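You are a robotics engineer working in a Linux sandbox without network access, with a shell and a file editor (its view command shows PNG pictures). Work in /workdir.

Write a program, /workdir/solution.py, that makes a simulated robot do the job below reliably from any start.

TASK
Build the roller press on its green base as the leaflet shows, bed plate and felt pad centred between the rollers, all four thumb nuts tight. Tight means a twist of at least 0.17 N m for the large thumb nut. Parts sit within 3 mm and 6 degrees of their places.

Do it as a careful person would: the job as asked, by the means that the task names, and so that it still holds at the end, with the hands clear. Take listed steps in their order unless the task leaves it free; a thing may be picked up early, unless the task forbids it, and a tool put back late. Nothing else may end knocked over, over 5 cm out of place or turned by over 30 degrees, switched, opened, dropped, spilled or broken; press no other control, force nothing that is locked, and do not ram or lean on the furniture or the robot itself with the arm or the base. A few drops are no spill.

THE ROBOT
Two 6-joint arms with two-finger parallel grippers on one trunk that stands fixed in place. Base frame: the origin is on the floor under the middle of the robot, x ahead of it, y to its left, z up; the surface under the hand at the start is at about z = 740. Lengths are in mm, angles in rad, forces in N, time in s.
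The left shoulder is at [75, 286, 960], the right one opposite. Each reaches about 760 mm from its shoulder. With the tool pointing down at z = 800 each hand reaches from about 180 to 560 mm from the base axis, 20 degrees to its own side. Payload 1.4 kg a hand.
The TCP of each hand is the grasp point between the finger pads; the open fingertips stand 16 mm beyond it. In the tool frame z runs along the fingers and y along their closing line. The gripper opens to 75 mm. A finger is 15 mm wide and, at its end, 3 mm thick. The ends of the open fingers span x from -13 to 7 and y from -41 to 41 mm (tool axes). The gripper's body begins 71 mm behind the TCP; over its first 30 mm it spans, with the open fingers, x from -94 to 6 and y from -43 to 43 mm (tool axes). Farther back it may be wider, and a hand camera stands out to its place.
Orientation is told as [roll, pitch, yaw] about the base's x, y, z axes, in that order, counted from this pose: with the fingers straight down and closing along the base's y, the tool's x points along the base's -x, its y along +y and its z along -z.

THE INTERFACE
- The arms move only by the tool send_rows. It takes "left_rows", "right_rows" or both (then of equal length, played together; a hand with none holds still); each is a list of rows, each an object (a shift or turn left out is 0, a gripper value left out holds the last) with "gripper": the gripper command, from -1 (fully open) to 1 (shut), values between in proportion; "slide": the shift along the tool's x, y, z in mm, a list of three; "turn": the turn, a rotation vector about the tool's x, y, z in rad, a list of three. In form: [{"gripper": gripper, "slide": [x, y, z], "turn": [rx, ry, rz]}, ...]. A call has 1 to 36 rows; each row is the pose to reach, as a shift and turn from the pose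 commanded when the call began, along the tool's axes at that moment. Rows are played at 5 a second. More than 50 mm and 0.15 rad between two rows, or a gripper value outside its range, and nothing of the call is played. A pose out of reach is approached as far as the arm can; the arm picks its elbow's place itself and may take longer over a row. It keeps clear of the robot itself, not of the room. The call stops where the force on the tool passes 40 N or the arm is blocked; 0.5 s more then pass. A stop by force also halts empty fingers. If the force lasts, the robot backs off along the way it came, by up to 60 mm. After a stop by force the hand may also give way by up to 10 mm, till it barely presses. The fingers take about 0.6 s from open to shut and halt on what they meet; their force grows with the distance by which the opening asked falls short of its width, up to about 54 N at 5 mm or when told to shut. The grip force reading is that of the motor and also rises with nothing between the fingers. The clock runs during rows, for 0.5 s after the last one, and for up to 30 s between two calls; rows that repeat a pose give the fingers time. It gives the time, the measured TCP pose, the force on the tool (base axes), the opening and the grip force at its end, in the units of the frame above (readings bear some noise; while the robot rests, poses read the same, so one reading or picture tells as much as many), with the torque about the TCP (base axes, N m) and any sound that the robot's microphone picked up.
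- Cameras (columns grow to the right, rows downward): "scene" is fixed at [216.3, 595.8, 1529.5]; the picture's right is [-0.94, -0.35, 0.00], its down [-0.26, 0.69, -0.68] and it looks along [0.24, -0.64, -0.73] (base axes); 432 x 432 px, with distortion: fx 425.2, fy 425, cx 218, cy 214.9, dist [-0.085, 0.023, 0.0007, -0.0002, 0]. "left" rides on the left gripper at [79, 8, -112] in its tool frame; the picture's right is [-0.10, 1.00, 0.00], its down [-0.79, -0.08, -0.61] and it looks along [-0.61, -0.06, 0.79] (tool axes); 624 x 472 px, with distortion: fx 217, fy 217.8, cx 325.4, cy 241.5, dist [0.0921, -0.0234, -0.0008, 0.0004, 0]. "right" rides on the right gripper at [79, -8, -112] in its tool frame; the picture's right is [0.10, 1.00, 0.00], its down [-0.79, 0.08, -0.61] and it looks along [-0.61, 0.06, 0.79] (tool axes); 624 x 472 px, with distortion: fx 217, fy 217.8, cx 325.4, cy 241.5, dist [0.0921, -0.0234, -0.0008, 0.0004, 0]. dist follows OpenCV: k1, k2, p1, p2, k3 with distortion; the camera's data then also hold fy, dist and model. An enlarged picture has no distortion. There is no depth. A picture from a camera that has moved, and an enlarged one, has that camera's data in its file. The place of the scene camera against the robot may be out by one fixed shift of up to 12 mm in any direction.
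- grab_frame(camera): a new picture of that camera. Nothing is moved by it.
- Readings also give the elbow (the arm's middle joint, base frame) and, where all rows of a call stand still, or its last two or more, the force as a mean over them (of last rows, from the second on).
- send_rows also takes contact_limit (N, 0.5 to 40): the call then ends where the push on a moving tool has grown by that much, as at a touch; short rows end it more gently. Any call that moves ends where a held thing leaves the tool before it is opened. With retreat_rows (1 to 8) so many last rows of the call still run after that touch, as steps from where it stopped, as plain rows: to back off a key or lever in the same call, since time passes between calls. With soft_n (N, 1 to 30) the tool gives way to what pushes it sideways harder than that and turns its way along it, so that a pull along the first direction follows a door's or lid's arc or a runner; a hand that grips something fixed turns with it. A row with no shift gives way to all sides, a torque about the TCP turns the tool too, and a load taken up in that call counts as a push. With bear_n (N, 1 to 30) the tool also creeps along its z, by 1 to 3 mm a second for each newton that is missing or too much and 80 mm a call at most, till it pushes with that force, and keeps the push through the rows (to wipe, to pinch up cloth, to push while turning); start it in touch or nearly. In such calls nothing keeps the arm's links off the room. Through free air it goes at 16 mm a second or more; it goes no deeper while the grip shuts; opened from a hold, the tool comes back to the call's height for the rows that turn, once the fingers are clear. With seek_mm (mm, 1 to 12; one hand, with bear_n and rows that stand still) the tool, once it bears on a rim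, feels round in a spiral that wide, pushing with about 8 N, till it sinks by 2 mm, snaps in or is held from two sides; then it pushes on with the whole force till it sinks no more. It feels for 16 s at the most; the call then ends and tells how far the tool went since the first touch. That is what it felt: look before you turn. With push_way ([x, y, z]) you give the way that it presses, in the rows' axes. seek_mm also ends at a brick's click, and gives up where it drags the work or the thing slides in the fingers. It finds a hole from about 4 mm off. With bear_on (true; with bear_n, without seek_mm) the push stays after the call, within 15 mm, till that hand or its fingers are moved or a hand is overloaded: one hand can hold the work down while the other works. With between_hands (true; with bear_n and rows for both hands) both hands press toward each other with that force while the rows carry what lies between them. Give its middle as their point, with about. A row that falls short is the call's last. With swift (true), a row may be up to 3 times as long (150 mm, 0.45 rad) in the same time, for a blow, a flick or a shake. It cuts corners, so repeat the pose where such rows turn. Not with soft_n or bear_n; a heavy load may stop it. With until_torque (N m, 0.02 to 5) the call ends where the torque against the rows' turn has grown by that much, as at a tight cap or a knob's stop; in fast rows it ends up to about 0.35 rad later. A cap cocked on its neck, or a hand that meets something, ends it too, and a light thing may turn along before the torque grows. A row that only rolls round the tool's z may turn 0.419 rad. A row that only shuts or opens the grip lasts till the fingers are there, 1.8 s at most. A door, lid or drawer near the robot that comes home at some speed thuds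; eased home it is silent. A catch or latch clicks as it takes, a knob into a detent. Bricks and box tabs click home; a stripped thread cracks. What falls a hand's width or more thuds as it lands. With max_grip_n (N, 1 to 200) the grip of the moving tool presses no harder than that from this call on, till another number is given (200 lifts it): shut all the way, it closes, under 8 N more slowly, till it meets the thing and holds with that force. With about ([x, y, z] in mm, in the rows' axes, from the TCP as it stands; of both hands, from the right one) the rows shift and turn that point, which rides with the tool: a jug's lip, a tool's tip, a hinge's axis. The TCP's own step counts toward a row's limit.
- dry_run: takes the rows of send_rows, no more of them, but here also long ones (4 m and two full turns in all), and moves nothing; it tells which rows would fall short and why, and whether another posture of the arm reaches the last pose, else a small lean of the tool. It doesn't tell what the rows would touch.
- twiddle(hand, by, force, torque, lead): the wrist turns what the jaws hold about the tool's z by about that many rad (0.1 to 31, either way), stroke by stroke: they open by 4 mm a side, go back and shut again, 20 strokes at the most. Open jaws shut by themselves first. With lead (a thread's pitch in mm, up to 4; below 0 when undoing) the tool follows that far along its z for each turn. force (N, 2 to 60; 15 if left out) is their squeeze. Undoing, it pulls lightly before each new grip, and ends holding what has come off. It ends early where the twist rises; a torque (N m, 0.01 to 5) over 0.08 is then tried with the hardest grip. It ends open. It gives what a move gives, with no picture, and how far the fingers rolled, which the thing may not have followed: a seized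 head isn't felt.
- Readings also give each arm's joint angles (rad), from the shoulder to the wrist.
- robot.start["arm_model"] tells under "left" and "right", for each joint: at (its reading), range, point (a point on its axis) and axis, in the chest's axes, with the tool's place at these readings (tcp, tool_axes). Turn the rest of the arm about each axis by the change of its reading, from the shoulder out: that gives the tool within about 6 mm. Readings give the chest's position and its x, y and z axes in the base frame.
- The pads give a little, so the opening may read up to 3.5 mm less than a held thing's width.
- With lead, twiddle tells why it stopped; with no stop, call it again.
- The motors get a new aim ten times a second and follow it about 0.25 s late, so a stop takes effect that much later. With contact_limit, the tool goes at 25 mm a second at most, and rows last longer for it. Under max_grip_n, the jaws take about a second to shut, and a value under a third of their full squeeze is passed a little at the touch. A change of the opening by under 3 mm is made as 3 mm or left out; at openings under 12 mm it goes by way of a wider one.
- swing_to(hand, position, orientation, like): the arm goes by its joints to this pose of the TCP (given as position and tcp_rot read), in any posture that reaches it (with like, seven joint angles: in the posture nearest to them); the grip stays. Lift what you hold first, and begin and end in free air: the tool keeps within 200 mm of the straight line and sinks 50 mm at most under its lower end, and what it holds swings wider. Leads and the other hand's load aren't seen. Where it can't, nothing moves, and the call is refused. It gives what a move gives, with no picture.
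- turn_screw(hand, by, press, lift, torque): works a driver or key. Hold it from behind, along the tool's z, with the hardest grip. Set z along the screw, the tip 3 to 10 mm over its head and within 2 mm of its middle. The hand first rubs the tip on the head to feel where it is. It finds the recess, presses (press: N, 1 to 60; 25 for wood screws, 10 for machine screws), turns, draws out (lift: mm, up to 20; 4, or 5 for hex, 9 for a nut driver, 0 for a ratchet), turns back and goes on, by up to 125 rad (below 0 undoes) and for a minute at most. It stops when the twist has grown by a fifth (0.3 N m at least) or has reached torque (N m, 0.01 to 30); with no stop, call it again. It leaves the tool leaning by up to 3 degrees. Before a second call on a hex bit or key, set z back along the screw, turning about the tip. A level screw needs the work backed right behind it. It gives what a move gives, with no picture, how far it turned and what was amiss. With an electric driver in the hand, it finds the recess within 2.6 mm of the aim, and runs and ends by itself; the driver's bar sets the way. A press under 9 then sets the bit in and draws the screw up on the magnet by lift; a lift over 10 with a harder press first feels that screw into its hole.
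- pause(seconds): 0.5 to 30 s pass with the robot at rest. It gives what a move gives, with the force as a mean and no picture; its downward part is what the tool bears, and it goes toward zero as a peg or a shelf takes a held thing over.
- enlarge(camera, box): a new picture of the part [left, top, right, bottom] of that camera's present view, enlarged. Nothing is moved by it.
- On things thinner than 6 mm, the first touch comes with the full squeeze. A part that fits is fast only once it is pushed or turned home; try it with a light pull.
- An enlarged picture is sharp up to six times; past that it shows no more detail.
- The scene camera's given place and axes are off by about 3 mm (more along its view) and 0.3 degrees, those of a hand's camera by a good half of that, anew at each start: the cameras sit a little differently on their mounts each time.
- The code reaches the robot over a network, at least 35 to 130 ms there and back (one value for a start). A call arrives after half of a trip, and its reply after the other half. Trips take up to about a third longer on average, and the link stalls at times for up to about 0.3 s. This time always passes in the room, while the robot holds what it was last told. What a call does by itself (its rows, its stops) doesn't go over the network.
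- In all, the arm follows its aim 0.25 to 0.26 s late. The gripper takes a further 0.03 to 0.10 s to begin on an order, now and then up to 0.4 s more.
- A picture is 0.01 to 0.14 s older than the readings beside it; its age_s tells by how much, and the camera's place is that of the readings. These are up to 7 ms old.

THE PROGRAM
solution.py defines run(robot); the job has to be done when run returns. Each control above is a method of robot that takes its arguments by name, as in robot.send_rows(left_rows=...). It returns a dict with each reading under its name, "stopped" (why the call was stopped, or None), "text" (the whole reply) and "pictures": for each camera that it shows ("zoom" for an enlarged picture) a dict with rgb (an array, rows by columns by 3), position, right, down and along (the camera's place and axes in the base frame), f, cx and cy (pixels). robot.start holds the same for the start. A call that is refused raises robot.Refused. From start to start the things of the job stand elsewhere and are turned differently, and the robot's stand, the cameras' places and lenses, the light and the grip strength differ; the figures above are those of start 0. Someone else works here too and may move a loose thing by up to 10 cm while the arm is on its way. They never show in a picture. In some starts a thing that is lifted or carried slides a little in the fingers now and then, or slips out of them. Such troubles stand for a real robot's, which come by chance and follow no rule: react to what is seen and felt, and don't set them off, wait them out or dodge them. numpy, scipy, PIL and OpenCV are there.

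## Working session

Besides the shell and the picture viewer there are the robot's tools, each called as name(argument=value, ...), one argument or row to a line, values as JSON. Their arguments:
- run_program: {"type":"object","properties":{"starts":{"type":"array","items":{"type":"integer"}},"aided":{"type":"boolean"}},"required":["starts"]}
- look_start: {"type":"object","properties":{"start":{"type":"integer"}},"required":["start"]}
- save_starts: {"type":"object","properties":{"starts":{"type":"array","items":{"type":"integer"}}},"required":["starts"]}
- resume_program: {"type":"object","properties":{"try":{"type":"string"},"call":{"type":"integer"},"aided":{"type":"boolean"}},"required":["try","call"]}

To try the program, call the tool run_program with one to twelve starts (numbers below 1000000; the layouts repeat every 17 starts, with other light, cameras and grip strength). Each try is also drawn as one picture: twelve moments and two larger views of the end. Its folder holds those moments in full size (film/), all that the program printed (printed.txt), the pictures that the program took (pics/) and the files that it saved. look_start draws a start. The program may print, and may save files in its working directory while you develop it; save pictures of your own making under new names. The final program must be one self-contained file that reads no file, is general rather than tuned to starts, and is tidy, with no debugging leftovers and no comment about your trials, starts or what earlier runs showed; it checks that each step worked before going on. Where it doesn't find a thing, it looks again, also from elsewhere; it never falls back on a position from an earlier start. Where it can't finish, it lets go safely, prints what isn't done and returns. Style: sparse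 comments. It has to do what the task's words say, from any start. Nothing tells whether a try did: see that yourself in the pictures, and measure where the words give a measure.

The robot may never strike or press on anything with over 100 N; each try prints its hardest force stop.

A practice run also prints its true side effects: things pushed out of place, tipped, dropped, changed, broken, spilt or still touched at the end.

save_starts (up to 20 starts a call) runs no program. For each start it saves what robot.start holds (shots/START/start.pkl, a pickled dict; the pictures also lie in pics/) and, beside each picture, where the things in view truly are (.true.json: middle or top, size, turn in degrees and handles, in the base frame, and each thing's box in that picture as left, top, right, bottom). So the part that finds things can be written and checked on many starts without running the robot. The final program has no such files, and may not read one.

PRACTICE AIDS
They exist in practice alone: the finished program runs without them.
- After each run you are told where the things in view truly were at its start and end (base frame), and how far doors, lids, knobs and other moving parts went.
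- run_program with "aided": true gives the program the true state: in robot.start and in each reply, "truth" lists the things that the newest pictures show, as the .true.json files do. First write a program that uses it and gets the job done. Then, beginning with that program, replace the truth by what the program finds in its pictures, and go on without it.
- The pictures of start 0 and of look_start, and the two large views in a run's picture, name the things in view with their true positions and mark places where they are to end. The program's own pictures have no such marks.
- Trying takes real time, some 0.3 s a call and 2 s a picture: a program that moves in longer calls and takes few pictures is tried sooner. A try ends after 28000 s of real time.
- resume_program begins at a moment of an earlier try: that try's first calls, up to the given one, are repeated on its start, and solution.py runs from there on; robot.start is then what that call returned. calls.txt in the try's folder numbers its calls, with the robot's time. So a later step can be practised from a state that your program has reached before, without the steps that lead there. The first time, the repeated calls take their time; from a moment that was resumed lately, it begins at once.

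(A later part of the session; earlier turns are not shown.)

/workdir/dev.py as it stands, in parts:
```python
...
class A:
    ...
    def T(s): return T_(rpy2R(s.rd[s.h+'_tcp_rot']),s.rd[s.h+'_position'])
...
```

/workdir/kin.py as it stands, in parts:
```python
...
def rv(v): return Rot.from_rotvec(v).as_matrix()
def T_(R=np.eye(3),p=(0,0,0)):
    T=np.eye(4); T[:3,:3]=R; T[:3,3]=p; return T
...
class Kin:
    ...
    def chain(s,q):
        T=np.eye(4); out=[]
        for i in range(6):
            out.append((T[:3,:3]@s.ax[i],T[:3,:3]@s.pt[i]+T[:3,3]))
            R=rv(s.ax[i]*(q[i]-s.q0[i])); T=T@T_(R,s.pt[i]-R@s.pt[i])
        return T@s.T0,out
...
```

run_program(
  starts=[1],
  aided=true,
)

```text
start 1: the program ran to its end; ended at 45 s after 30 calls; force stops 0; side effects: none; picture: runs/009_start1/film.png
truly, at the start (base frame, mm): green press base middle [505.0, 40.0, 808.0], turned -90.0 degrees; black saddle middle [272.0, 258.0, 747.0], turned -74.0 degrees; brass saddle middle [341.0, 355.0, 759.0], turned 141.0 degrees; red bar middle [363.0, -158.0, 754.0], turned 89.0 degrees; black saddle middle [397.0, 220.0, 765.0], turned -90.0 degrees; brass saddle middle [397.0, 330.0, 759.0], turned -90.0 degrees; red bar middle [556.0, -104.0, 754.0], turned 7.0 degrees; drive roller middle [520.0, 226.0, 773.0], turned -90.0 degrees; press bed plate middle [570.0, -225.0, 761.0], turned -90.0 degrees; hard felt pad middle [478.0, -200.0, 759.0], turned -90.0 degrees; plain steel roller middle [520.0, 319.0, 773.0], turned -90.0 degrees; white spacer middle [340.0, -357.0, 761.0], turned 93.0 degrees; white spacer middle [428.0, -319.0, 761.0], turned 179.0 degrees; white spacer middle [324.0, -292.0, 761.0], turned -180.0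 degrees; white spacer middle [478.0, -301.0, 761.0], turned 66.0 degrees; large thumb nut middle [355.0, 127.0, 756.0], turned -90.0 degrees
truly, at the end (base frame, mm): green press base middle [499.0, -24.0, 808.0], turned -90.0 degrees; black saddle middle [271.0, 258.0, 747.0], turned -75.0 degrees; brass saddle middle [337.0, 294.0, 759.0], turned 141.0 degrees; red bar middle [356.0, -219.0, 754.0], turned 88.0 degrees; black saddle middle [392.0, 159.0, 765.0], turned -90.0 degrees; brass saddle middle [393.0, 269.0, 759.0], turned -90.0 degrees; red bar middle [549.0, -166.0, 754.0], turned 7.0 degrees; drive roller middle [515.0, 164.0, 773.0], turned -90.0 degrees; press bed plate middle [562.0, -288.0, 761.0], turned -90.0 degrees; hard felt pad middle [470.0, -262.0, 759.0], turned -90.0 degrees; plain steel roller middle [516.0, 257.0, 773.0], turned -90.0 degrees; white spacer middle [331.0, -418.0, 761.0], turned 93.0 degrees; white spacer middle [419.0, -381.0, 761.0], turned 178.0 degrees; white spacer middle [316.0, -353.0, 761.0], turned 180.0 degrees; white spacer middle [470.0, -363.0, 761.0], turned 66.0 degrees; large thumb nut middle [350.0, 66.0, 756.0], turned -90.0 degrees
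75 [  2.3  78.9 -11.1] [ 0.007  0.029 -0.011  0.013 -0.001  0.012] [-6.36, 3.7, 0.79] None
70 [  1.9  77.9 -11.4] [ 0.017  0.032 -0.009  0.005 -0.01   0.024] [-5.76, 4.91, 2.02] None
65 [  1.4  77.2 -11.3] [ 0.029  0.03   0.001 -0.016 -0.039  0.033] [-5.91, 7.25, 3.18] None
61 [  1.3  76.3 -11.3] [ 0.042  0.036 -0.005 -0.029 -0.074  0.041] [-3.09, 8.04, 3.73] None
60 [  1.   75.1 -11.3] [ 0.056  0.041 -0.006 -0.047 -0.108  0.05 ] [-3.41, 11.42, 4.79] None
59 [  0.8  74.  -11.5] [ 0.07   0.047 -0.01  -0.064 -0.139  0.061] [-4.39, 13.67, 5.67] None
58 [  0.6  72.9 -11.4] [ 0.085  0.051 -0.011 -0.082 -0.17   0.072] [-2.99, 16.0, 7.19] None
57 [  0.4  71.8 -11.5] [ 0.1    0.054 -0.012 -0.103 -0.199  0.085] [-3.37, 18.07, 7.81] None
56 [  0.3  70.9 -11.4] [ 0.112  0.056 -0.009 -0.128 -0.229  0.097] [-3.5, 21.03, 8.79] None
55 [  0.1  70.  -11.5] [ 0.126  0.055  0.001 -0.158 -0.262  0.111] [2.4, 20.43, 10.85] None
54 [ -0.8  63.8 -11.3] [ 0.13   0.055  0.008 -0.183 -0.294  0.113] [1.67, 21.73, 13.08] None
49 [ -6.    7.5 -11.2] [ 0.08   0.06  -0.001 -0.118 -0.21   0.06 ] [-2.89, 17.28, 9.65] None
44 [ -5.6   9.2 -11.4] [ 0.047  0.06  -0.001 -0.081 -0.14   0.024] [-7.54, 12.71, 8.7] None
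39 [ -4.9  11.5 -12.7] [ 0.026  0.057  0.002 -0.051 -0.068  0.003] [-6.76, 9.07, 8.05] None
34 [ -5.9  14.  -16. ] [ 0.012  0.045  0.009 -0.038 -0.005 -0.007] [-7.08, 4.92, 6.01] None
29 [ -6.2  21.6 -27.1] [ 0.002  0.026 -0.008 -0.013  0.013 -0.009] [-4.28, 2.84, 2.38] None
24 [  1.9  22.8 -17.8] [ 0.003  0.021 -0.012  0.007  0.011 -0.002] [-6.26, 3.58, 0.08] None
19 [  2.2  20.7 -10.7] [ 0.006  0.025 -0.01   0.007  0.01   0.011] [-7.46, 4.5, 0.8] None
14 [  1.1  16.1 -12.7] [ 0.006  0.017  0.007 -0.007  0.003  0.008] [-7.54, 4.88, 0.38] None
9 [  0.8  15.6 -12.6] [ 0.012  0.019  0.004 -0.013 -0.011  0.013] [-7.41, 5.83, 0.6] None
4 [  0.3  14.6 -12.6] [ 0.024  0.031 -0.016 -0.014 -0.026  0.018] [-5.83, 6.93, 0.75] None
-1 [ -0.1  13.9 -12.4] [ 0.036  0.02   0.011 -0.061 -0.056  0.021] [-7.84, 10.12, 2.53] None
[{'name': 'green press base', 'centre': [499.0, -24.0, 808.0], 'size': [210.0, 116.0, 118.0], 'yaw': -90.0, 'tilt': 0, 'foot_top_z': [749.0, 867.0]}]
```

```bash
cd /workdir; ls; ls runs; wc -l *.py; cat kin.py; cat dev.py
```

```text
__pycache__
dev.py
kin.py
mont.py
pics
plot.py
runs
shapefit.py
shots
solution.py
start0
t1.py
t2.py
t3.py
t4.py
tmp
vis.py
002_start0
003_start0
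004_start1
005_start11
005_start5
006_start6
007_start6
008_start1
009_start1
   43 dev.py
   34 kin.py
   15 mont.py
    7 plot.py
   26 shapefit.py
   20 solution.py
   33 t1.py
   25 t2.py
   25 t3.py
   25 t4.py
  142 vis.py
  395 total
import numpy as np
from scipy.spatial.transform import Rotation as Rot
def rv(v): return Rot.from_rotvec(v).as_matrix()
def T_(R=np.eye(3),p=(0,0,0)):
    T=np.eye(4); T[:3,:3]=R; T[:3,3]=p; return T
DOWN=np.diag([-1.,1,-1])
def rpy2R(r): return Rot.from_euler('xyz',r).as_matrix()@DOWN
def R2rpy(R): return Rot.from_matrix(R@DOWN).as_euler('xyz')
J=[0,1,3,4,5,6]
class Kin:
    def __init__(s,start,hand):
        m=start['arm_model'][hand]
        c=np.array(start['chest position'])
        s.q0=np.array(m['at'])[J]; s.lim=np.array(m['range'])[J]
        s.pt=np.array(m['point'])[J]+c; s.ax=np.array(m['axis'])[J]; s.ax/=np.linalg.norm(s.ax,axis=1)[:,None]
        u,_,vt=np.linalg.svd(np.array(m['tool_axes']).T)
        s.T0=T_(u@vt,np.array(m['tcp'])+c)
    def chain(s,q):
        T=np.eye(4); out=[]
        for i in range(6):
            out.append((T[:3,:3]@s.ax[i],T[:3,:3]@s.pt[i]+T[:3,3]))
            R=rv(s.ax[i]*(q[i]-s.q0[i])); T=T@T_(R,s.pt[i]-R@s.pt[i])
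        return T@s.T0,out
    def fk(s,q): return s.chain(q)[0]
    def ik(s,T,q=None,it=60):
        q=np.array(s.q0 if q is None else q)
        for _ in range(it):
            F,ch=s.chain(q)
            e=np.r_[T[:3,3]-F[:3,3],200*Rot.from_matrix(T[:3,:3]@F[:3,:3].T).as_rotvec()]
            if np.abs(e).max()<0.02: break
            Jm=np.array([np.r_[np.cross(a,F[:3,3]-p),200*a] for a,p in ch]).T
            d=np.linalg.solve(Jm.T@Jm+25*np.eye(6),Jm.T@e)
            q=np.clip(q+d*min(1,0.4/np.abs(d).max()),s.lim[:,0],s.lim[:,1])
        return q,np.abs(e).max()
from kin import *
import pickle,time
np.set_printoptions(precision=3,suppress=True,linewidth=200)
inv=np.linalg.inv
def camT(p): return T_(np.array([p['right'],p['down'],p['along']]).T,p['position'])
def pose(p,roll=0,pitch=0,yaw=0): return T_(rpy2R([roll,pitch,yaw]),p)
class A:
    def __init__(s,robot,hand):
        s.r=robot; s.h=hand; s.K=Kin(robot.start,hand); s.rd=robot.start; s.cmd=s.T(); s.qc=s.q(); s.log=[]
        s.X=inv(s.T())@camT(robot.start['pictures'][hand]) if hand in robot.start['pictures'] else None
    def T(s): return T_(rpy2R(s.rd[s.h+'_tcp_rot']),s.rd[s.h+'_position'])
    def q(s): return np.array(s.rd[s.h+'_joint angles'])[J]
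    def swing(s,T,hold=4):
        s.rd=s.r.swing_to(hand=s.h,position=[float(x) for x in T[:3,3]],orientation=[float(x) for x in R2rpy(T[:3,:3])]); s.cmd=T
        s.qc=s.K.ik(T,s.q())[0]
        if hold: s.rows([T]*hold)
    def rows(s,Ts,g=None,**kw):
        rows=[]
        for T in Ts:
            D=inv(s.cmd)@T
            r={'slide':D[:3,3].tolist(),'turn':Rot.from_matrix(D[:3,:3]).as_rotvec().tolist()}
            if g is not None: r['gripper']=g
            rows.append(r)
        s.rd=s.r.send_rows(**{s.h+'_rows':rows},**kw); s.cmd=Ts[-1]; s.qc=s.K.ik(s.cmd,s.q())[0]
        s.log.append(dict(qc=s.qc,q=s.q(),T=s.T(),cmd=s.cmd,f=s.rd[s.h+'_wrist_force']))
        if s.rd['stopped']: print('STOPPED',s.rd['stopped'])
        return s.rd
    def line(s,T,step=30,ang=0.12,hold=3,**kw):
        D=inv(s.cmd)@T; w=Rot.from_matrix(D[:3,:3]).as_rotvec()
        n=int(max(1,np.ceil(np.linalg.norm(D[:3,3])/step),np.ceil(np.linalg.norm(w)/ang)))
        Ts=[s.cmd@T_(rv(w*k/n),D[:3,3]*k/n) for k in range(1,n+1)]+[T]*hold
        for i in range(0,len(Ts),36): r=s.rows(Ts[i:i+36],**kw)
        return r
    def grip(s,w,n=3,**kw): return s.rows([s.cmd]*n,g=float(np.clip(1-2*w/75,-1,1)),**kw)
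    def cam(s): return s.T()@s.X
    def zoom(s,P,rad):
        C=s.cam(); d=inv(C)@np.r_[P,1]; u,v=325.4+217*d[0]/d[2],241.5+217*d[1]/d[2]; h=217*rad/d[2]
        box=[max(0,u-h*1.32),max(0,v-h),min(624,u+h*1.32),min(472,v+h)]
        return s.r.enlarge(camera=s.h,box=[int(b) for b in box])['pictures']['zoom']
def szoom(robot,P,h=40):
    p=robot.start['pictures']['scene']; d=np.array(P)-p['position']; z=d@p['along']
    u,v=p['cx']+p['f']*(d@p['right'])/z, p['cy']+p['f']*(d@p['down'])/z
    return robot.enlarge(camera='scene',box=[int(max(0,u-h)),int(max(0,v-h)),int(min(432,u+h)),int(min(432,v+h))])['pictures']['zoom']
```

```bash
cd /workdir; cat vis.py; cat t3.py; cat t4.py; cat solution.py
```

```text
import numpy as np, cv2
from kin import rv,T_,Rot
inv=np.linalg.inv
def xf(T,P): return P@T[:3,:3].T+T[:3,3]
class Shape:
    def __init__(s): s.boxes=[]; s.cyls=[]; s.lines=[]; s.rings=[]; s.sides=[]
    def box(s,lo,hi,edges=True):
        lo,hi=np.array(lo,float),np.array(hi,float); s.boxes.append((lo,hi))
        if edges:
            for k in range(3):
                i,j=(k+1)%3,(k+2)%3
                for a in (lo[i],hi[i]):
                    for b in (lo[j],hi[j]):
                        p,q=lo.copy(),hi.copy(); p[i]=q[i]=a; p[j]=q[j]=b; s.lines.append((p,q))
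        return s
    def soft(s,lo,hi,r,bottom=True):
        lo,hi=np.array(lo,float),np.array(hi,float)
        for k in range(3):
            m=np.full(3,r); m[k]=0; s.boxes.append((lo+m,hi-m)); i,j=(k+1)%3,(k+2)%3
            for a in (lo[i]+r,hi[i]-r):
                for b in (lo[j]+r,hi[j]-r):
                    c=np.zeros(3); c[i],c[j]=a,b
                    if k==2 or bottom or c[2]>lo[2]+1.01*r:
                        p,q=c.copy(),c.copy(); p[k],q[k]=lo[k]+r,hi[k]-r; s.sides.append((k,p,q,r))
        return s
    def ring(s,k,c,r): s.rings.append((k,np.array(c,float),r)); return s
    def cyl(s,k,c,a,b,r,ends=(1,1)):
        p,q=np.array(c,float),np.array(c,float); p[k],q[k]=a,b
        s.cyls.append((k,p,q,r)); s.sides.append((k,p,q,r))
        for e,x in zip(ends,(p,q)):
            if e: s.ring(k,x,r)
        return s
    def samples(s,eye,step):
        P,D,I=[],[],[]
        def seg(a,b):
            L=np.linalg.norm(b-a); n=max(1,int(round(L/step))); t=(np.arange(n)+.5)/n
            P.append(a+t[:,None]*(b-a)); D.append(np.tile((b-a)/L,(n,1))); I.append(np.full(n,len(I)))
        for a,b in s.lines: seg(a,b)
        for k,c,r in s.rings:
            n=max(10,int(2*np.pi*r/step*1.5)); t=np.arange(n)*2*np.pi/n; u,v=np.eye(3)[(k+1)%3],np.eye(3)[(k+2)%3]
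            P.append(c+r*(np.cos(t)[:,None]*u+np.sin(t)[:,None]*v)); D.append(-np.sin(t)[:,None]*u+np.cos(t)[:,None]*v); I.append(np.full(n,len(I)))
        for k,p,q,r in s.sides:
            e=eye-p; e[k]=0; d=np.linalg.norm(e)
            if d<=r*1.05: continue
            e/=d; w=np.cross(np.eye(3)[k],e); c=r/d
            for sg in (1,-1):
                o=r*(c*e+sg*np.sqrt(1-c*c)*w); seg(p+o,q+o)
        return np.concatenate(P),np.concatenate(D),np.concatenate(I)
    def hides(s,eye,P,m=-0.25):
        d=P-eye; d=np.where(np.abs(d)<1e-9,1e-9,d); hid=np.zeros(len(P),bool)
        for lo,hi in s.boxes:
            a,b=(lo-m-eye)/d,(hi+m-eye)/d
            t0,t1=np.minimum(a,b).max(1),np.maximum(a,b).min(1)
            hid|=(t0<t1)&(t0<1)&(t1>0)
        for k,p,q,r in s.cyls:
            o=[(k+1)%3,(k+2)%3]; e=(eye-p)[o]; dd=d[:,o]
            A=(dd*dd).sum(1); B=dd@e; disc=B*B-A*(e@e-(r+m)**2); sq=np.sqrt(np.maximum(disc,0))
            a,b=(p[k]-m-eye[k])/d[:,k],(q[k]+m-eye[k])/d[:,k]
            t0=np.maximum((-B-sq)/A,np.minimum(a,b)); t1=np.minimum((-B+sq)/A,np.maximum(a,b))
            hid|=(disc>0)&(t0<t1)&(t0<1)&(t1>0)
        return hid
class View:
    def __init__(s,pic,T=None):
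        s.rgb=pic['rgb']; s.f=pic['f']; s.c=np.array([pic['cx'],pic['cy']])
        if T is None:
            u,_,vt=np.linalg.svd(np.array([pic['right'],pic['down'],pic['along']]).T); T=T_(u@vt,pic['position'])
        s.T=T; s.h,s.w=s.rgb.shape[:2]
        g=cv2.GaussianBlur(np.sqrt(s.rgb.astype(np.float32)+4),(0,0),0.9)
        s.gx=cv2.Scharr(g,-1,1,0)/32; s.gy=cv2.Scharr(g,-1,0,1)/32
        s.noise=float(np.median(np.sqrt((s.gx**2).sum(2))))+0.01
        s._maps={}
    def px(s,Pc): return s.c+s.f*Pc[:,:2]/Pc[:,2:]
    def project(s,P): return s.px(xf(inv(s.T),np.atleast_2d(P)))
    def edges(s,shape,T,step,others=(),margin=3):
        eye=xf(inv(T),s.T[:3,3]); P,D,I=shape.samples(eye,step)
        ok=~shape.hides(eye,P); Pw=xf(T,P)
        for sh,To,m in others:
            Ti=inv(To); ok&=~sh.hides(xf(Ti,s.T[:3,3]),xf(Ti,Pw),m)
        M=inv(s.T)@T; Pc=xf(M,P); Dc=D@M[:3,:3].T
        ok&=Pc[:,2]>15; Pc[:,2]=np.maximum(Pc[:,2],1)
        uv=s.px(Pc); t=Dc[:,:2]-Pc[:,:2]/Pc[:,2:]*Dc[:,2:]; L=np.linalg.norm(t,axis=1)
        ok&=(L>0.15)&(uv>margin).all(1)&(uv[:,0]<s.w-1-margin)&(uv[:,1]<s.h-1-margin)
        t=t[ok]/L[ok,None]
        s.ok=ok
        return P[ok],uv[ok],np.c_[-t[:,1],t[:,0]],I[ok],np.minimum(1,L[ok])
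    def profile(s,uv,n,R):
        k=np.arange(-R,R+1,dtype=np.float32); t=np.c_[n[:,1],-n[:,0]]; gn=gt=0
        for o in (-1.5,0,1.5):
            Q=((uv+o*t)[:,None]+k[None,:,None]*n[:,None]).astype(np.float32)
            gx=cv2.remap(s.gx,Q,None,cv2.INTER_LINEAR); gy=cv2.remap(s.gy,Q,None,cv2.INTER_LINEAR)
            gn=gn+gx*n[:,0,None,None]+gy*n[:,1,None,None]; gt=gt+gx*t[:,0,None,None]+gy*t[:,1,None,None]
        return np.linalg.norm(gn,axis=2)/3,np.linalg.norm(gt,axis=2)/3
    def match(s,uv,n,R,sig):
        gn,gt=s.profile(uv,n,R+1); a,b,c=gn[:,:-2],gn[:,1:-1],gn[:,2:]
        st=np.maximum(b-1.5*gt[:,1:-1]-s.noise,0)*((b>=a)&(b>c)); st=st/(st+4*s.noise)
        off=np.arange(-R,R+1)+0.5*(a-c)/np.minimum(a-2*b+c,-1e-9)
        j=(st*np.sqrt(b)*np.exp(-0.5*(np.arange(-R,R+1)/sig)**2)).argmax(1); i=np.arange(len(j))
        return np.clip(off[i,j],-R-1,R+1),st[i,j]
    def maps(s,sc):
        if sc not in s._maps:
            g=cv2.GaussianBlur(np.sqrt(s.rgb.astype(np.float32)+4),(0,0),max(0.9,sc*0.4))
            gx,gy=cv2.Scharr(g,-1,1,0)/32,cv2.Scharr(g,-1,0,1)/32
            xx,yy,xy=(gx*gx).sum(2),(gy*gy).sum(2),(gx*gy).sum(2); nz=float(np.median(np.sqrt(xx+yy)))+0.01; M=[]
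            for a in np.arange(12)*np.pi/12:
                c,n=np.cos(a),np.sin(a); gn=np.maximum(xx*c*c+yy*n*n+2*xy*c*n,0)
                e=np.maximum(np.sqrt(gn)-2*np.sqrt(np.maximum(xx+yy-gn,0))-nz,0).astype(np.float32); e=e/(e+4*nz)
                M.append(cv2.GaussianBlur(e,(0,0),sc*0.5))
            s._maps[sc]=np.array(M)
        return s._maps[sc]
    def shift(s,uv,n,R,sc):
        M=s.maps(sc); b=np.round(np.arctan2(n[:,1],n[:,0])/np.pi*12).astype(int)%12
        k=np.arange(-(R//sc),R//sc+1)*sc; u=np.clip(np.round(uv[:,0,None]+k).astype(int),0,s.w-1); v=np.clip(np.round(uv[:,1,None]+k).astype(int),0,s.h-1)
        S=M[b[:,None,None],v[:,:,None],u[:,None,:]].mean(0); i,j=np.unravel_index(S.argmax(),S.shape)
        return S[i,j],np.array([k[j],k[i]])
def fit(views,shape,T,others=(),step=3,sched=(8,5,3,2,1.5,1.2),prior=None):
    T0=T; H=np.eye(6)
    for sig in sched:
        obs=[]
        for v in views:
            P,uv,n,I,L=v.edges(shape,T,step,others)
            if len(P)<4: continue
            d,w=v.match(uv,n,int(2*sig+1.5),sig); obs.append((v,P,n,(n*uv).sum(1)+d,w*L,I))
        if not obs: return T,0,H
        for it in range(3):
            H=np.eye(6)*1e-4; g=np.zeros(6); good=[]
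            for v,P,n,tgt,w,I in obs:
                M=inv(v.T)@T; Pc=xf(M,P); uv=v.px(Pc); r=tgt-(n*uv).sum(1)
                a=np.c_[n,-(n*Pc[:,:2]).sum(1)/Pc[:,2]]*v.f/Pc[:,2:]@M[:3,:3]
                Jm=np.c_[a,np.cross(P,a)]; ww=w/(1+(r/(0.6*sig*0.8**it))**2)**2
                H+=Jm.T@(Jm*ww[:,None]); g+=Jm.T@(ww*r); good.append(np.minimum(1,2*w)*(np.abs(r)<1.2))
            if prior is not None:
                D=inv(T)@T0; W=np.diag(1/np.array(prior)**2); H=H+W; g+=W@np.r_[D[:3,3],Rot.from_matrix(D[:3,:3]).as_rotvec()]
            x=np.linalg.solve(H,g); T=T@T_(rv(x[3:]),x[:3])
    return T,float(np.concatenate(good).mean()),H
def draw(v,items,others=(),scale=2,step=1.5):
    im=cv2.resize(v.rgb[...,::-1],None,fx=scale,fy=scale,interpolation=cv2.INTER_CUBIC)
    for sh,T in items:
        P,uv,n,I,L=v.edges(sh,T,step,others)
        if len(P)==0: continue
        d,w=v.match(uv,n,3,1.5)
        for (x,y),dd,ww in zip((uv+.5)*scale-.5,d,w): cv2.circle(im,(int(x*16),int(y*16)),10,(0,255,0) if abs(dd)<1 and ww>.2 else (255,0,255),-1,cv2.LINE_AA,4)
    return im
from t1 import *
from shapefit import *
def base3(t=12,sx=26,sy=42,r=3.8,top=118,wx=72,wt=4.8,wy=34.7,wz=52.4,lz=58.3,ly=29.2,ch=117,rt=3.2,fr=2.5,ty=96,r2=3.93,L=105,W=58):
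    s=Shape().soft([-L,-W,0],[L,W,t],fr,False)
    for a in (1,-1):
        s.box([a*wx-wt,-wy,t],[a*wx+wt,wy,wz])
        for b in (1,-1):
            s.box([a*wx-wt,min(b*ly,b*wy),wz],[a*wx+wt,max(b*ly,b*wy),lz])
            s.cyl(2,[a*sx,b*sy,0],t,ty,r,ends=(1,1));s.cyl(2,[a*sx,b*sy,0],ty,ch,r2,ends=(0,0)); s.ring(2,[a*sx,b*sy,top],rt)
    return s
if __name__=='__main__':
    import inspect
    par={k:v.default for k,v in inspect.signature(base3).parameters.items()}
    TB=T_(rv([0,0,-np.pi/2]),[455,90,749]); sh=base3(); groups=[]; meta=[]
    for run in ('11','5'):
        st,data=pickle.load(open(f'runs/005_start{run}/data.pkl','rb'))
        for k,d in enumerate(data[:-1]):
            v=View(d['pic']); sc,T=coarse(v,sh,TB); T,q,H=fit([v],sh,T); groups.append([[v],T]); v._maps={}; meta.append((run,k,q))
    print([round(m[2],2) for m in meta])
    good=[g for g,m in zip(groups,meta) if m[2]>0.55]
    par=shapefit(base3,par,[k for k in par if k not in('sx','t','ch')],good,sched=(3,2,1.5,1.2))
    out=[]
    for g,m in zip(groups,meta):
        T,q,H=fit(g[0],base3(**par),g[1]); out.append((m[0],m[1],q,TB@inv(T)@g[0][0].T,g[0][0].T))
    pickle.dump(out,open('tmp/poses.pkl','wb'))
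from dev import *
from scipy.optimize import least_squares
out=pickle.load(open('tmp/poses.pkl','rb'))
def grav(K,q):
    F,ch=K.chain(q); pts=[(2,(ch[1][1]+ch[2][1])/2,1.2),(3,(ch[2][1]+ch[3][1])/2,1.0),(4,ch[4][1],0.45),(5,ch[5][1],0.4),(6,F[:3,3]+F[:3,:3]@[-35,0,-90],0.7)]
    return np.array([sum(np.cross(c-p,[0,0,-9.81e-3*m])@a for n,c,m in pts if n>i) for i,(a,p) in enumerate(ch)])
def E(x): return T_(rv(x[3:6]),x[:3])
for run in ('11','5'):
  st,data=pickle.load(open(f'runs/005_start{run}/data.pkl','rb'))
  for h in ('left','right'):
    K=Kin(st,h); rows=[(data[k],C,C0) for r,k,q,C,C0 in out if r==run and data[k]['h']==h and q>0.55]
    if len(rows)<15: continue
    X=inv(rows[0][0]['T'])@rows[0][2]
    Q=[K.ik(C0@inv(X),d['q'])[0] for d,C,C0 in rows]; G=[grav(K,q) for q in Q]; S=[np.sign(d['qc']-q) for (d,_,_),q in zip(rows,Q)]
    for name,mask in (('off+cam+world',[1,0,0,1,1,0]),('+sag',[1,1,0,1,1,0]),('+sag+backlash',[1,1,1,1,1,0]),('+sag+bl+scale',[1,1,1,1,1,1])):
        sig=np.concatenate([np.full(6,.06),np.full(6,.01),np.full(6,.005),[3,3,3,.01,.01,.01],[5,5,5,.02,.02,.02],np.full(6,.01)])*np.repeat(mask,6)
        def res(z):
            x=z*sig; r=[]
            for (d,C,C0),q,g,s in zip(rows,Q,G,S):
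                M=E(x[24:30])@K.fk(q+x[:6]+x[6:12]*g+x[12:18]*s+x[30:]*(q-np.mean(Q,0)))@X@E(x[18:24])
                B=np.array([455,90,830,1.]); r.append(np.r_[(M@inv(C)@B-B)[:3],Rot.from_matrix(M[:3,:3]@C[:3,:3].T).as_rotvec()*200])
            return np.r_[np.ravel(r)/0.4,z]
        z=least_squares(res,np.zeros(36),method='lm').x; r=res(z)[:-36].reshape(-1,6)*.4; x=z*sig
        print(run,h,name,'rms mm',np.sqrt((r[:,:3]**2).mean(0)),'deg',np.degrees(np.sqrt((r[:,3:]**2).mean(0))/200))
        if 'back' in name: print('   off',x[:6],'\n   sag',x[6:12]*1000,'\n   bl',x[12:18]*1000,'\n   cam',x[18:24],'\n   world',x[24:30])
import sys,time; sys.path.insert(0,'/workdir')
from dev import *
def run(robot):
    a=A(robot,'left')
    B=np.array([t for t in robot.start['truth'] if 'base' in t['name']][0]['centre'])
    a.swing(pose([B[0],B[1]+115,930],0,-0.2,0)); a.grip(0)
    a.line(pose([B[0],B[1]+115,792],0,-0.2,0),step=15)
    a.line(pose([B[0],B[1]+80,792],0,-0.2,0),step=5)
    y=80
    for k in range(26):
        y=max(y-5,a.T()[1,3]-B[1]-16)
        qd=a.K.ik(pose([B[0],B[1]+y,795],0,-0.2,0),a.q())[0]
        qc=a.qc+0.9*(qd-a.q())
        r=a.line(a.K.fk(qc),step=8,hold=2)
        print(round(y),a.T()[:3,3]-B,a.qc-a.q(),r['left_mean force'] if 'left_mean force' in r else r['left_wrist_force'],r['stopped'])
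        if r['stopped'] or y<0: break
    T=a.T(); T[1,3]+=15
    a.line(T,step=15); T=T.copy(); T[2,3]=930
    a.line(T,step=15)
    print([t for t in robot.grab_frame(camera='scene')['truth'] if 'base' in t['name']])
```

View /workdir/start0/pics/000_scene.png

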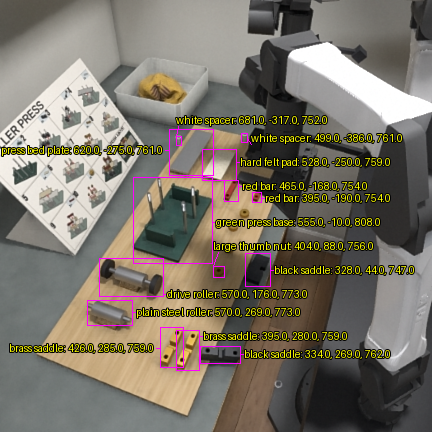

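```bash
cd /workdir; python3 -c "
from dev import *
st=pickle.load(open('shots/0/start.pkl','rb'))
for h in ('left','right'):
    K=Kin(st,h); T,ch=K.chain(np.zeros(6)); print(h); print(T)
    for a,p in ch: print(a,p)
    print(K.lim.T)
print(st['arm_model']['left'])
print(st.keys())
for s in range(17):
    st=pickle.load(open(f'shots/{s}/start.pkl','rb')); K=Kin(st,'left'); T,ch=K.chain(np.zeros(6)); print(s,st['chest position'],ch[0][1],ch[1][1],T[:3,3])
"

```

```text
left
[[   1.       0.      -0.      64.131]
 [  -0.       0.      -1.     133.612]
 [  -0.       1.       0.    1543.075]
 [   0.       0.       0.       1.   ]]
[ 0.  0. -1.] [ 60.1 300.  919.1]
[-0.  1.  0.] [ 80.121 299.927 960.   ]
[-0.  1.  0.] [  80.096  299.963 1224.034]
[-0.  1. -0.] [  20.158  299.958 1469.041]
[-1. -0. -0.] [ -19.323  299.958 1542.97 ]
[ 0.  1. -0.] [  20.145  264.586 1542.994]
[[-2.583 -1.536  0.035 -1.536  0.035 -2.059]
 [ 3.019  2.059  3.054  1.536  3.107  2.059]]
right
[[   1.      -0.      -0.      63.945]
 [   0.       0.       1.    -133.685]
 [  -0.      -1.       0.    1543.017]
 [   0.       0.       0.       1.   ]]
[0. 0. 1.] [  60.1 -300.   919.1]
[-0.  1.  0.] [  80.09  -300.022  960.   ]
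[-0.  1.  0.] [  80.07  -299.959 1223.993]
[-0.  1. -0.] [  20.032 -299.963 1468.991]
[ 1.  0. -0.] [ -19.509 -299.981 1543.001]
[-0.  1.  0.] [  20.028 -264.685 1543.063]
[[-2.583 -1.536  0.035 -1.536  0.035 -2.059]
 [ 3.019  2.059  3.054  1.536  3.107  2.059]]
{'at': [0.74997, 0.26389, 0.0, 1.35577, 1.51617, 1.57551, 0.73653], 'range': [[-2.58309, 3.01942], [-1.53589, 2.05949], [0.0, 0.0], [0.03491, 3.05433], [-1.53589, 1.53589], [0.03491, 3.10669], [-2.05949, 2.05949]], 'point': [[60.0, 300.0, -40.9], [74.6, 286.3, 0.0], [74.6, 286.3, 0.0], [125.0, 239.4, 254.9], [306.2, 70.6, 302.8], [335.4, 43.4, 229.1], [306.8, 70.3, 193.5]], 'axis': [[0.0, 0.0, -1.0], [0.6816, 0.7317, 0.0], [0.0, 0.0, 0.0], [0.6816, 0.7317, 0.0], [0.6816, 0.7317, 0.0], [0.7317, -0.6816, 0.0058], [-0.0075, 0.0005, 1.0]], 'slides': [False, False, False, False, False, False, False], 'tcp': [263.8, 70.9, 62.2], 'tool_axes': [[-0.9999, 0.0133, -0.0075], [0.0133, 0.9999, -0.0004], [0.0075, -0.0005, -1.0]]}
dict_keys(['stopped', 'text', 'clock', 'left_position', 'left_tcp_rot', 'left_wrist_force', 'left_torque', 'left_gripper_width', 'left_gripper_force', 'left_joint angles', 'left_elbow', 'right_position', 'right_tcp_rot', 'right_wrist_force', 'right_torque', 'right_gripper_width', 'right_gripper_force', 'right_joint angles', 'right_elbow', 'chest position', 'chest axes', 'pictures', 'arm_model'])
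0 [0.1, 0.0, 960.0] [ 60.1 300.  919.1] [ 80.121 299.927 960.   ] [  64.131  133.612 1543.075]
1 [0.2, -0.1, 960.2] [ 60.2 299.9 919.3] [ 80.201 299.897 960.2  ] [  64.223  133.511 1543.257]
2 [-0.2, -0.0, 960.3] [ 59.8 300.  919.4] [ 79.819 299.975 960.3  ] [  63.724  133.72  1543.146]
3 [-0.1, 0.1, 960.0] [ 59.9 300.1 919.1] [ 79.892 300.042 960.   ] [  63.945  133.809 1543.041]
4 [-0.2, 0.1, 960.1] [ 59.8 300.1 919.2] [ 79.839 300.056 960.1  ] [  63.87   133.803 1543.124]
5 [-0.1, 0.0, 960.0] [ 59.9 300.  919.1] [ 79.937 299.954 960.   ] [  63.912  133.698 1543.081]
6 [-0.1, 0.1, 960.0] [ 59.9 300.1 919.1] [ 79.935 300.113 960.   ] [  63.827  133.738 1543.031]
7 [0.1, 0.0, 959.9] [ 60.1 300.  919. ] [ 80.145 299.96  959.9  ] [  64.159  133.737 1542.838]
8 [0.1, -0.1, 960.0] [ 60.1 299.9 919.1] [ 80.137 299.913 960.   ] [  64.09   133.632 1543.01 ]
9 [0.1, -0.1, 959.9] [ 60.1 299.9 919. ] [ 80.046 299.887 959.9  ] [  64.082  133.624 1542.875]
10 [-0.1, -0.2, 960.0] [ 59.9 299.8 919.1] [ 79.894 299.828 960.   ] [  63.949  133.456 1543.07 ]
11 [-0.0, 0.0, 960.0] [ 60.  300.  919.1] [ 79.994 299.99  960.   ] [  64.068  133.721 1543.086]
12 [-0.1, 0.1, 959.9] [ 59.9 300.1 919. ] [ 79.953 300.055 959.9  ] [  63.895  133.757 1542.909]
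13 [-0.0, -0.0, 960.0] [ 60.  300.  919.1] [ 79.985 299.943 960.   ] [  63.903  133.673 1542.95 ]
14 [-0.0, -0.2, 960.0] [ 60.  299.8 919.1] [ 79.99  299.732 960.   ] [  63.969  133.529 1543.033]
15 [0.0, 0.2, 960.0] [ 60.  300.2 919.1] [ 80.012 300.156 960.   ] [  63.999  133.847 1542.9  ]
16 [0.0, 0.2, 960.0] [ 60.  300.2 919.1] [ 80.026 300.16  960.   ] [  64.019  133.999 1542.92 ]
```

```bash
cd /workdir; python3 -c "
import json
for s in range(17):
    t=json.load(open(f'shots/{s}/pics/000_scene.true.json')) if __import__('os').path.exists(f'shots/{s}/pics/000_scene.true.json') else None
    if s==0: print(__import__('os').listdir('shots/0'),__import__('os').listdir('shots/0/pics')); print(str(t)[:1500])
"

```

```text
['start.pkl', 'pics'] ['000_scene.png', '000_left.json', '000_left.png', '000_scene.json', '000_scene.true.json', '000_right.true.json', '000_right.png', '000_left.true.json', '000_right.json']
{'time_s': 0.0, 'things': [{'name': 'green press base', 'centre': [555.0, -10.0, 808.0], 'size': [210.0, 116.0, 118.0], 'yaw': -90.0, 'tilt': 0, 'foot_top_z': [749.0, 867.0], 'box': [133, 177, 212, 263]}, {'name': 'black saddle', 'centre': [328.0, 44.0, 747.0], 'size': [72.0, 14.0, 32.0], 'yaw': 87.0, 'tilt': 90, 'foot_top_z': [740.0, 754.0], 'box': [245, 253, 270, 286]}, {'name': 'brass saddle', 'centre': [395.0, 280.0, 759.0], 'size': [72.0, 14.0, 20.0], 'yaw': -90.0, 'tilt': 0, 'foot_top_z': [749.0, 769.0], 'box': [176, 330, 199, 370]}, {'name': 'red bar', 'centre': [395.0, -190.0, 754.0], 'size': [72.0, 14.0, 10.0], 'yaw': -90.0, 'tilt': 0, 'foot_top_z': [749.0, 759.0], 'box': [252, 192, 261, 202]}, {'name': 'black saddle', 'centre': [334.0, 269.0, 762.0], 'size': [72.0, 14.0, 32.0], 'yaw': 20.0, 'tilt': 10, 'foot_top_z': [740.0, 785.0], 'box': [200, 346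, 240, 363]}, {'name': 'brass saddle', 'centre': [426.0, 285.0, 759.0], 'size': [72.0, 14.0, 20.0], 'yaw': -90.0, 'tilt': 0, 'foot_top_z': [749.0, 769.0], 'box': [160, 327, 183, 367]}, {'name': 'red bar', 'centre': [465.0, -168.0, 754.0], 'size': [72.0, 14.0, 10.0], 'yaw': 89.0, 'tilt': 0, 'foot_top_z': [749.0, 759.0], 'box': [224, 180, 238, 201]}, {'name': 'drive roller', 'centre': [570.0, 176.0, 773.0], 'size': [44.0, 128.0, 44.0], 'yaw': -90.0, 'tilt': 3, 'foot_top_z': [750.0, 796.0], 'box': [99, 258, 163, 296]}, {'name': 'press bed plate', 'centre': [620.0, -275.0, 761.0], 'size': [190.0, 56.0, 8.0], 'yaw': -90.0, 'til
```

```bash
cd /workdir; cat > kin2.py <<'E'
import numpy as np
from kin import rv,T_,Rot
def rots(k,a):
    a=np.asarray(a,float); R=np.zeros(a.shape+(3,3)); i,j=(k+1)%3,(k+2)%3
    R[...,k,k]=1; R[...,i,i]=R[...,j,j]=np.cos(a); R[...,j,i]=np.sin(a); R[...,i,j]=-np.sin(a)
    return R
LO=np.array([-2.5,-1.536,0.24,-1.536,-1.536,-2.059]); HI=np.array([2.5,2.059,3.054,1.536,1.536,2.059])
L1,L2,BEND,L3,TOOL=264.,np.hypot(60,245),np.arctan2(60,245),74.,np.array([44,0,166.35])
def ik(T,side):
    R=T[...,:3,:3]; W=T[...,:3,3]-R@TOOL-[60,300*side,960]
    psi=np.arctan2(W[...,1],W[...,0]); M=rots(2,-psi)@R
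    phi=np.arctan2(M[...,0,2],M[...,2,2])%(2*np.pi); be=-np.arcsin(np.clip(M[...,1,2],-1,1)); ga=np.arctan2(M[...,1,0],M[...,1,1])
    r=np.hypot(W[...,0],W[...,1])-20-L3*np.sin(phi); z=W[...,2]-L3*np.cos(phi)
    e=np.arccos(np.clip((r*r+z*z-L1**2-L2**2)/(2*L1*L2),-1,1)); a2=np.arctan2(r,z)-np.arctan2(L2*np.sin(e),L1+L2*np.cos(e))
    return np.stack([psi,a2,e+BEND,phi-a2-e-BEND,be,ga],-1)
def margin(q): return np.minimum(q-LO,HI-q).min(-1)
E
cat > r1.py <<'E'
from kin2 import *
import json
def rng(ths,ok):
    out=[];s=None
    for t,o in zip(list(ths)+[None],list(ok)+[False]):
        if o and s is None: s=t
        if not o and s is not None: out.append(f'{s}..{p}'); s=None
        p=t
    return ','.join(out)
ths=np.arange(-75,76,5)
seen=set()
for s in range(17):
    b=[t for t in json.load(open(f'shots/{s}/pics/000_scene.true.json'))['things'] if 'base' in t['name']][0]
    key=(tuple(b['centre'][:2]),b['yaw'])
    if key in seen: continue
    seen.add(key); print(s,key)
    B=T_(rv([0,0,np.radians(b['yaw'])]),b['centre'][:2]+[763])
    for y,nm in ((42,'far'),(-42,'near')):
      for side in (1,-1):
        txt=''
        for cn,yaw in (('len',90),('len-',-90),('cross',0),('cross-',180)):
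            ok=[]
            for th in ths:
                G=rots(2,np.radians(yaw))@rots(1,np.radians(-th))@np.diag([-1.,1,-1])
                m=min(margin(ik(B@T_(G,[0,y,z]),side)-[0,0,.15,0,0,0]) for z in (25,80,140)); ok.append(m>.15)
            if any(ok): txt+=f' {cn}[{rng(ths,ok)}]'
        print('   ',nm,'L' if side>0 else 'R',txt)
E
python3 r1.py
```

```text
0 ((555.0, -10.0), -90.0)
    far L  len[45..75] cross[70..75]
    far R  len[40..75] cross-[70..75]
    near L  len[30..75] cross[35..75]
    near R  len[25..75] cross-[30..75]
1 ((505.0, 40.0), -90.0)
    far L  len[30..75] cross[40..75] cross-[-50..-25]
    far R  len[40..75] cross-[55..75]
    near L  len[10..75] cross[10..75]
    near R  len[25..75] cross-[25..75]
2 ((555.0, 40.0), -90.0)
    far L  len[40..75] cross[70..75] cross-[-60..-60]
    far R  len[50..75] cross-[70..75]
    near L  len[20..75] cross[25..75] cross-[-45..-35]
    near R  len[35..75] cross-[40..75]
3 ((516.0, 145.0), -89.0)
    far L  len[20..75] cross[35..75] cross-[-75..-20]
    far R  len[65..75] cross-[75..75]
    near L  len[5..75] cross[0..75] cross-[-75..5]
    near R  len[50..75] cross-[50..75]
4 ((466.0, 87.0), -74.0)
    far L  len[10..75] cross[15..75]
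    far R  len[40..75] cross[-60..-60] cross-[70..75]
    near L  len[0..75] cross[0..75]
    near R  len[20..75] cross[-45..-35] cross-[25..75]
5 ((455.0, 90.0), -90.0)
    far L  len[10..75] cross[15..75] cross-[-75..-5]
    far R  len[40..75] cross-[45..75]
    near L  len[0..75] cross[-5..75] cross-[-70..-20]
    near R  len[25..75] cross-[25..75]
6 ((455.0, 140.0), -90.0)
    far L  len[10..75] cross[5..75] cross-[-75..5]
    far R  len[55..75] cross-[55..75]
    near L  len[-5..70] cross[-15..75] cross-[-75..0]
    near R  len[40..75] cross-[35..75]
7 ((505.0, 190.0), -90.0)
    far L  len[15..75] cross[30..65] cross-[-65..-15]
    far R 
    near L  len[0..70] cross[-15..70] cross-[-75..20]
    near R  len[65..75] cross-[55..75]
8 ((455.0, 40.0), -90.0)
    far L  len[15..75] cross[20..75]
    far R  len[30..75] cross-[35..75]
    near L  len[5..75] cross[0..75]
    near R  len[15..75] cross-[15..75]
10 ((505.0, 90.0), -90.0)
    far L  len[20..75] cross[35..75] cross-[-75..-20]
    far R  len[50..75] cross-[60..75]
    near L  len[5..75] cross[5..75] cross-[-70..-10]
    near R  len[35..75] cross-[35..75]
12 ((555.0, 90.0), -90.0)
    far L  len[35..75] cross[70..75] cross-[-75..-75]
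    far R  len[60..75]
    near L  len[15..75] cross[20..75] cross-[-75..-5]
    near R  len[45..75] cross-[50..75]
13 ((492.0, 133.0), 111.0)
    far L  len-[0..75] cross-[0..75]
    far R  len-[35..75] cross[55..75] cross-[-60..-40]
    near L  len-[15..75] cross-[15..75]
    near R  len-[50..75]
14 ((555.0, 140.0), -90.0)
    far L  len[30..75]
    far R  len[75..75]
    near L  len[10..75] cross[10..75] cross-[-75..0]
    near R  len[55..75] cross-[55..75]
15 ((508.0, 107.0), 99.0)
    far L  len-[5..75] cross-[5..75]
    far R  len-[35..75] cross[45..75]
    near L  len-[20..75] cross[-45..-35] cross-[25..75]
    near R  len-[50..75] cross[75..75]
```

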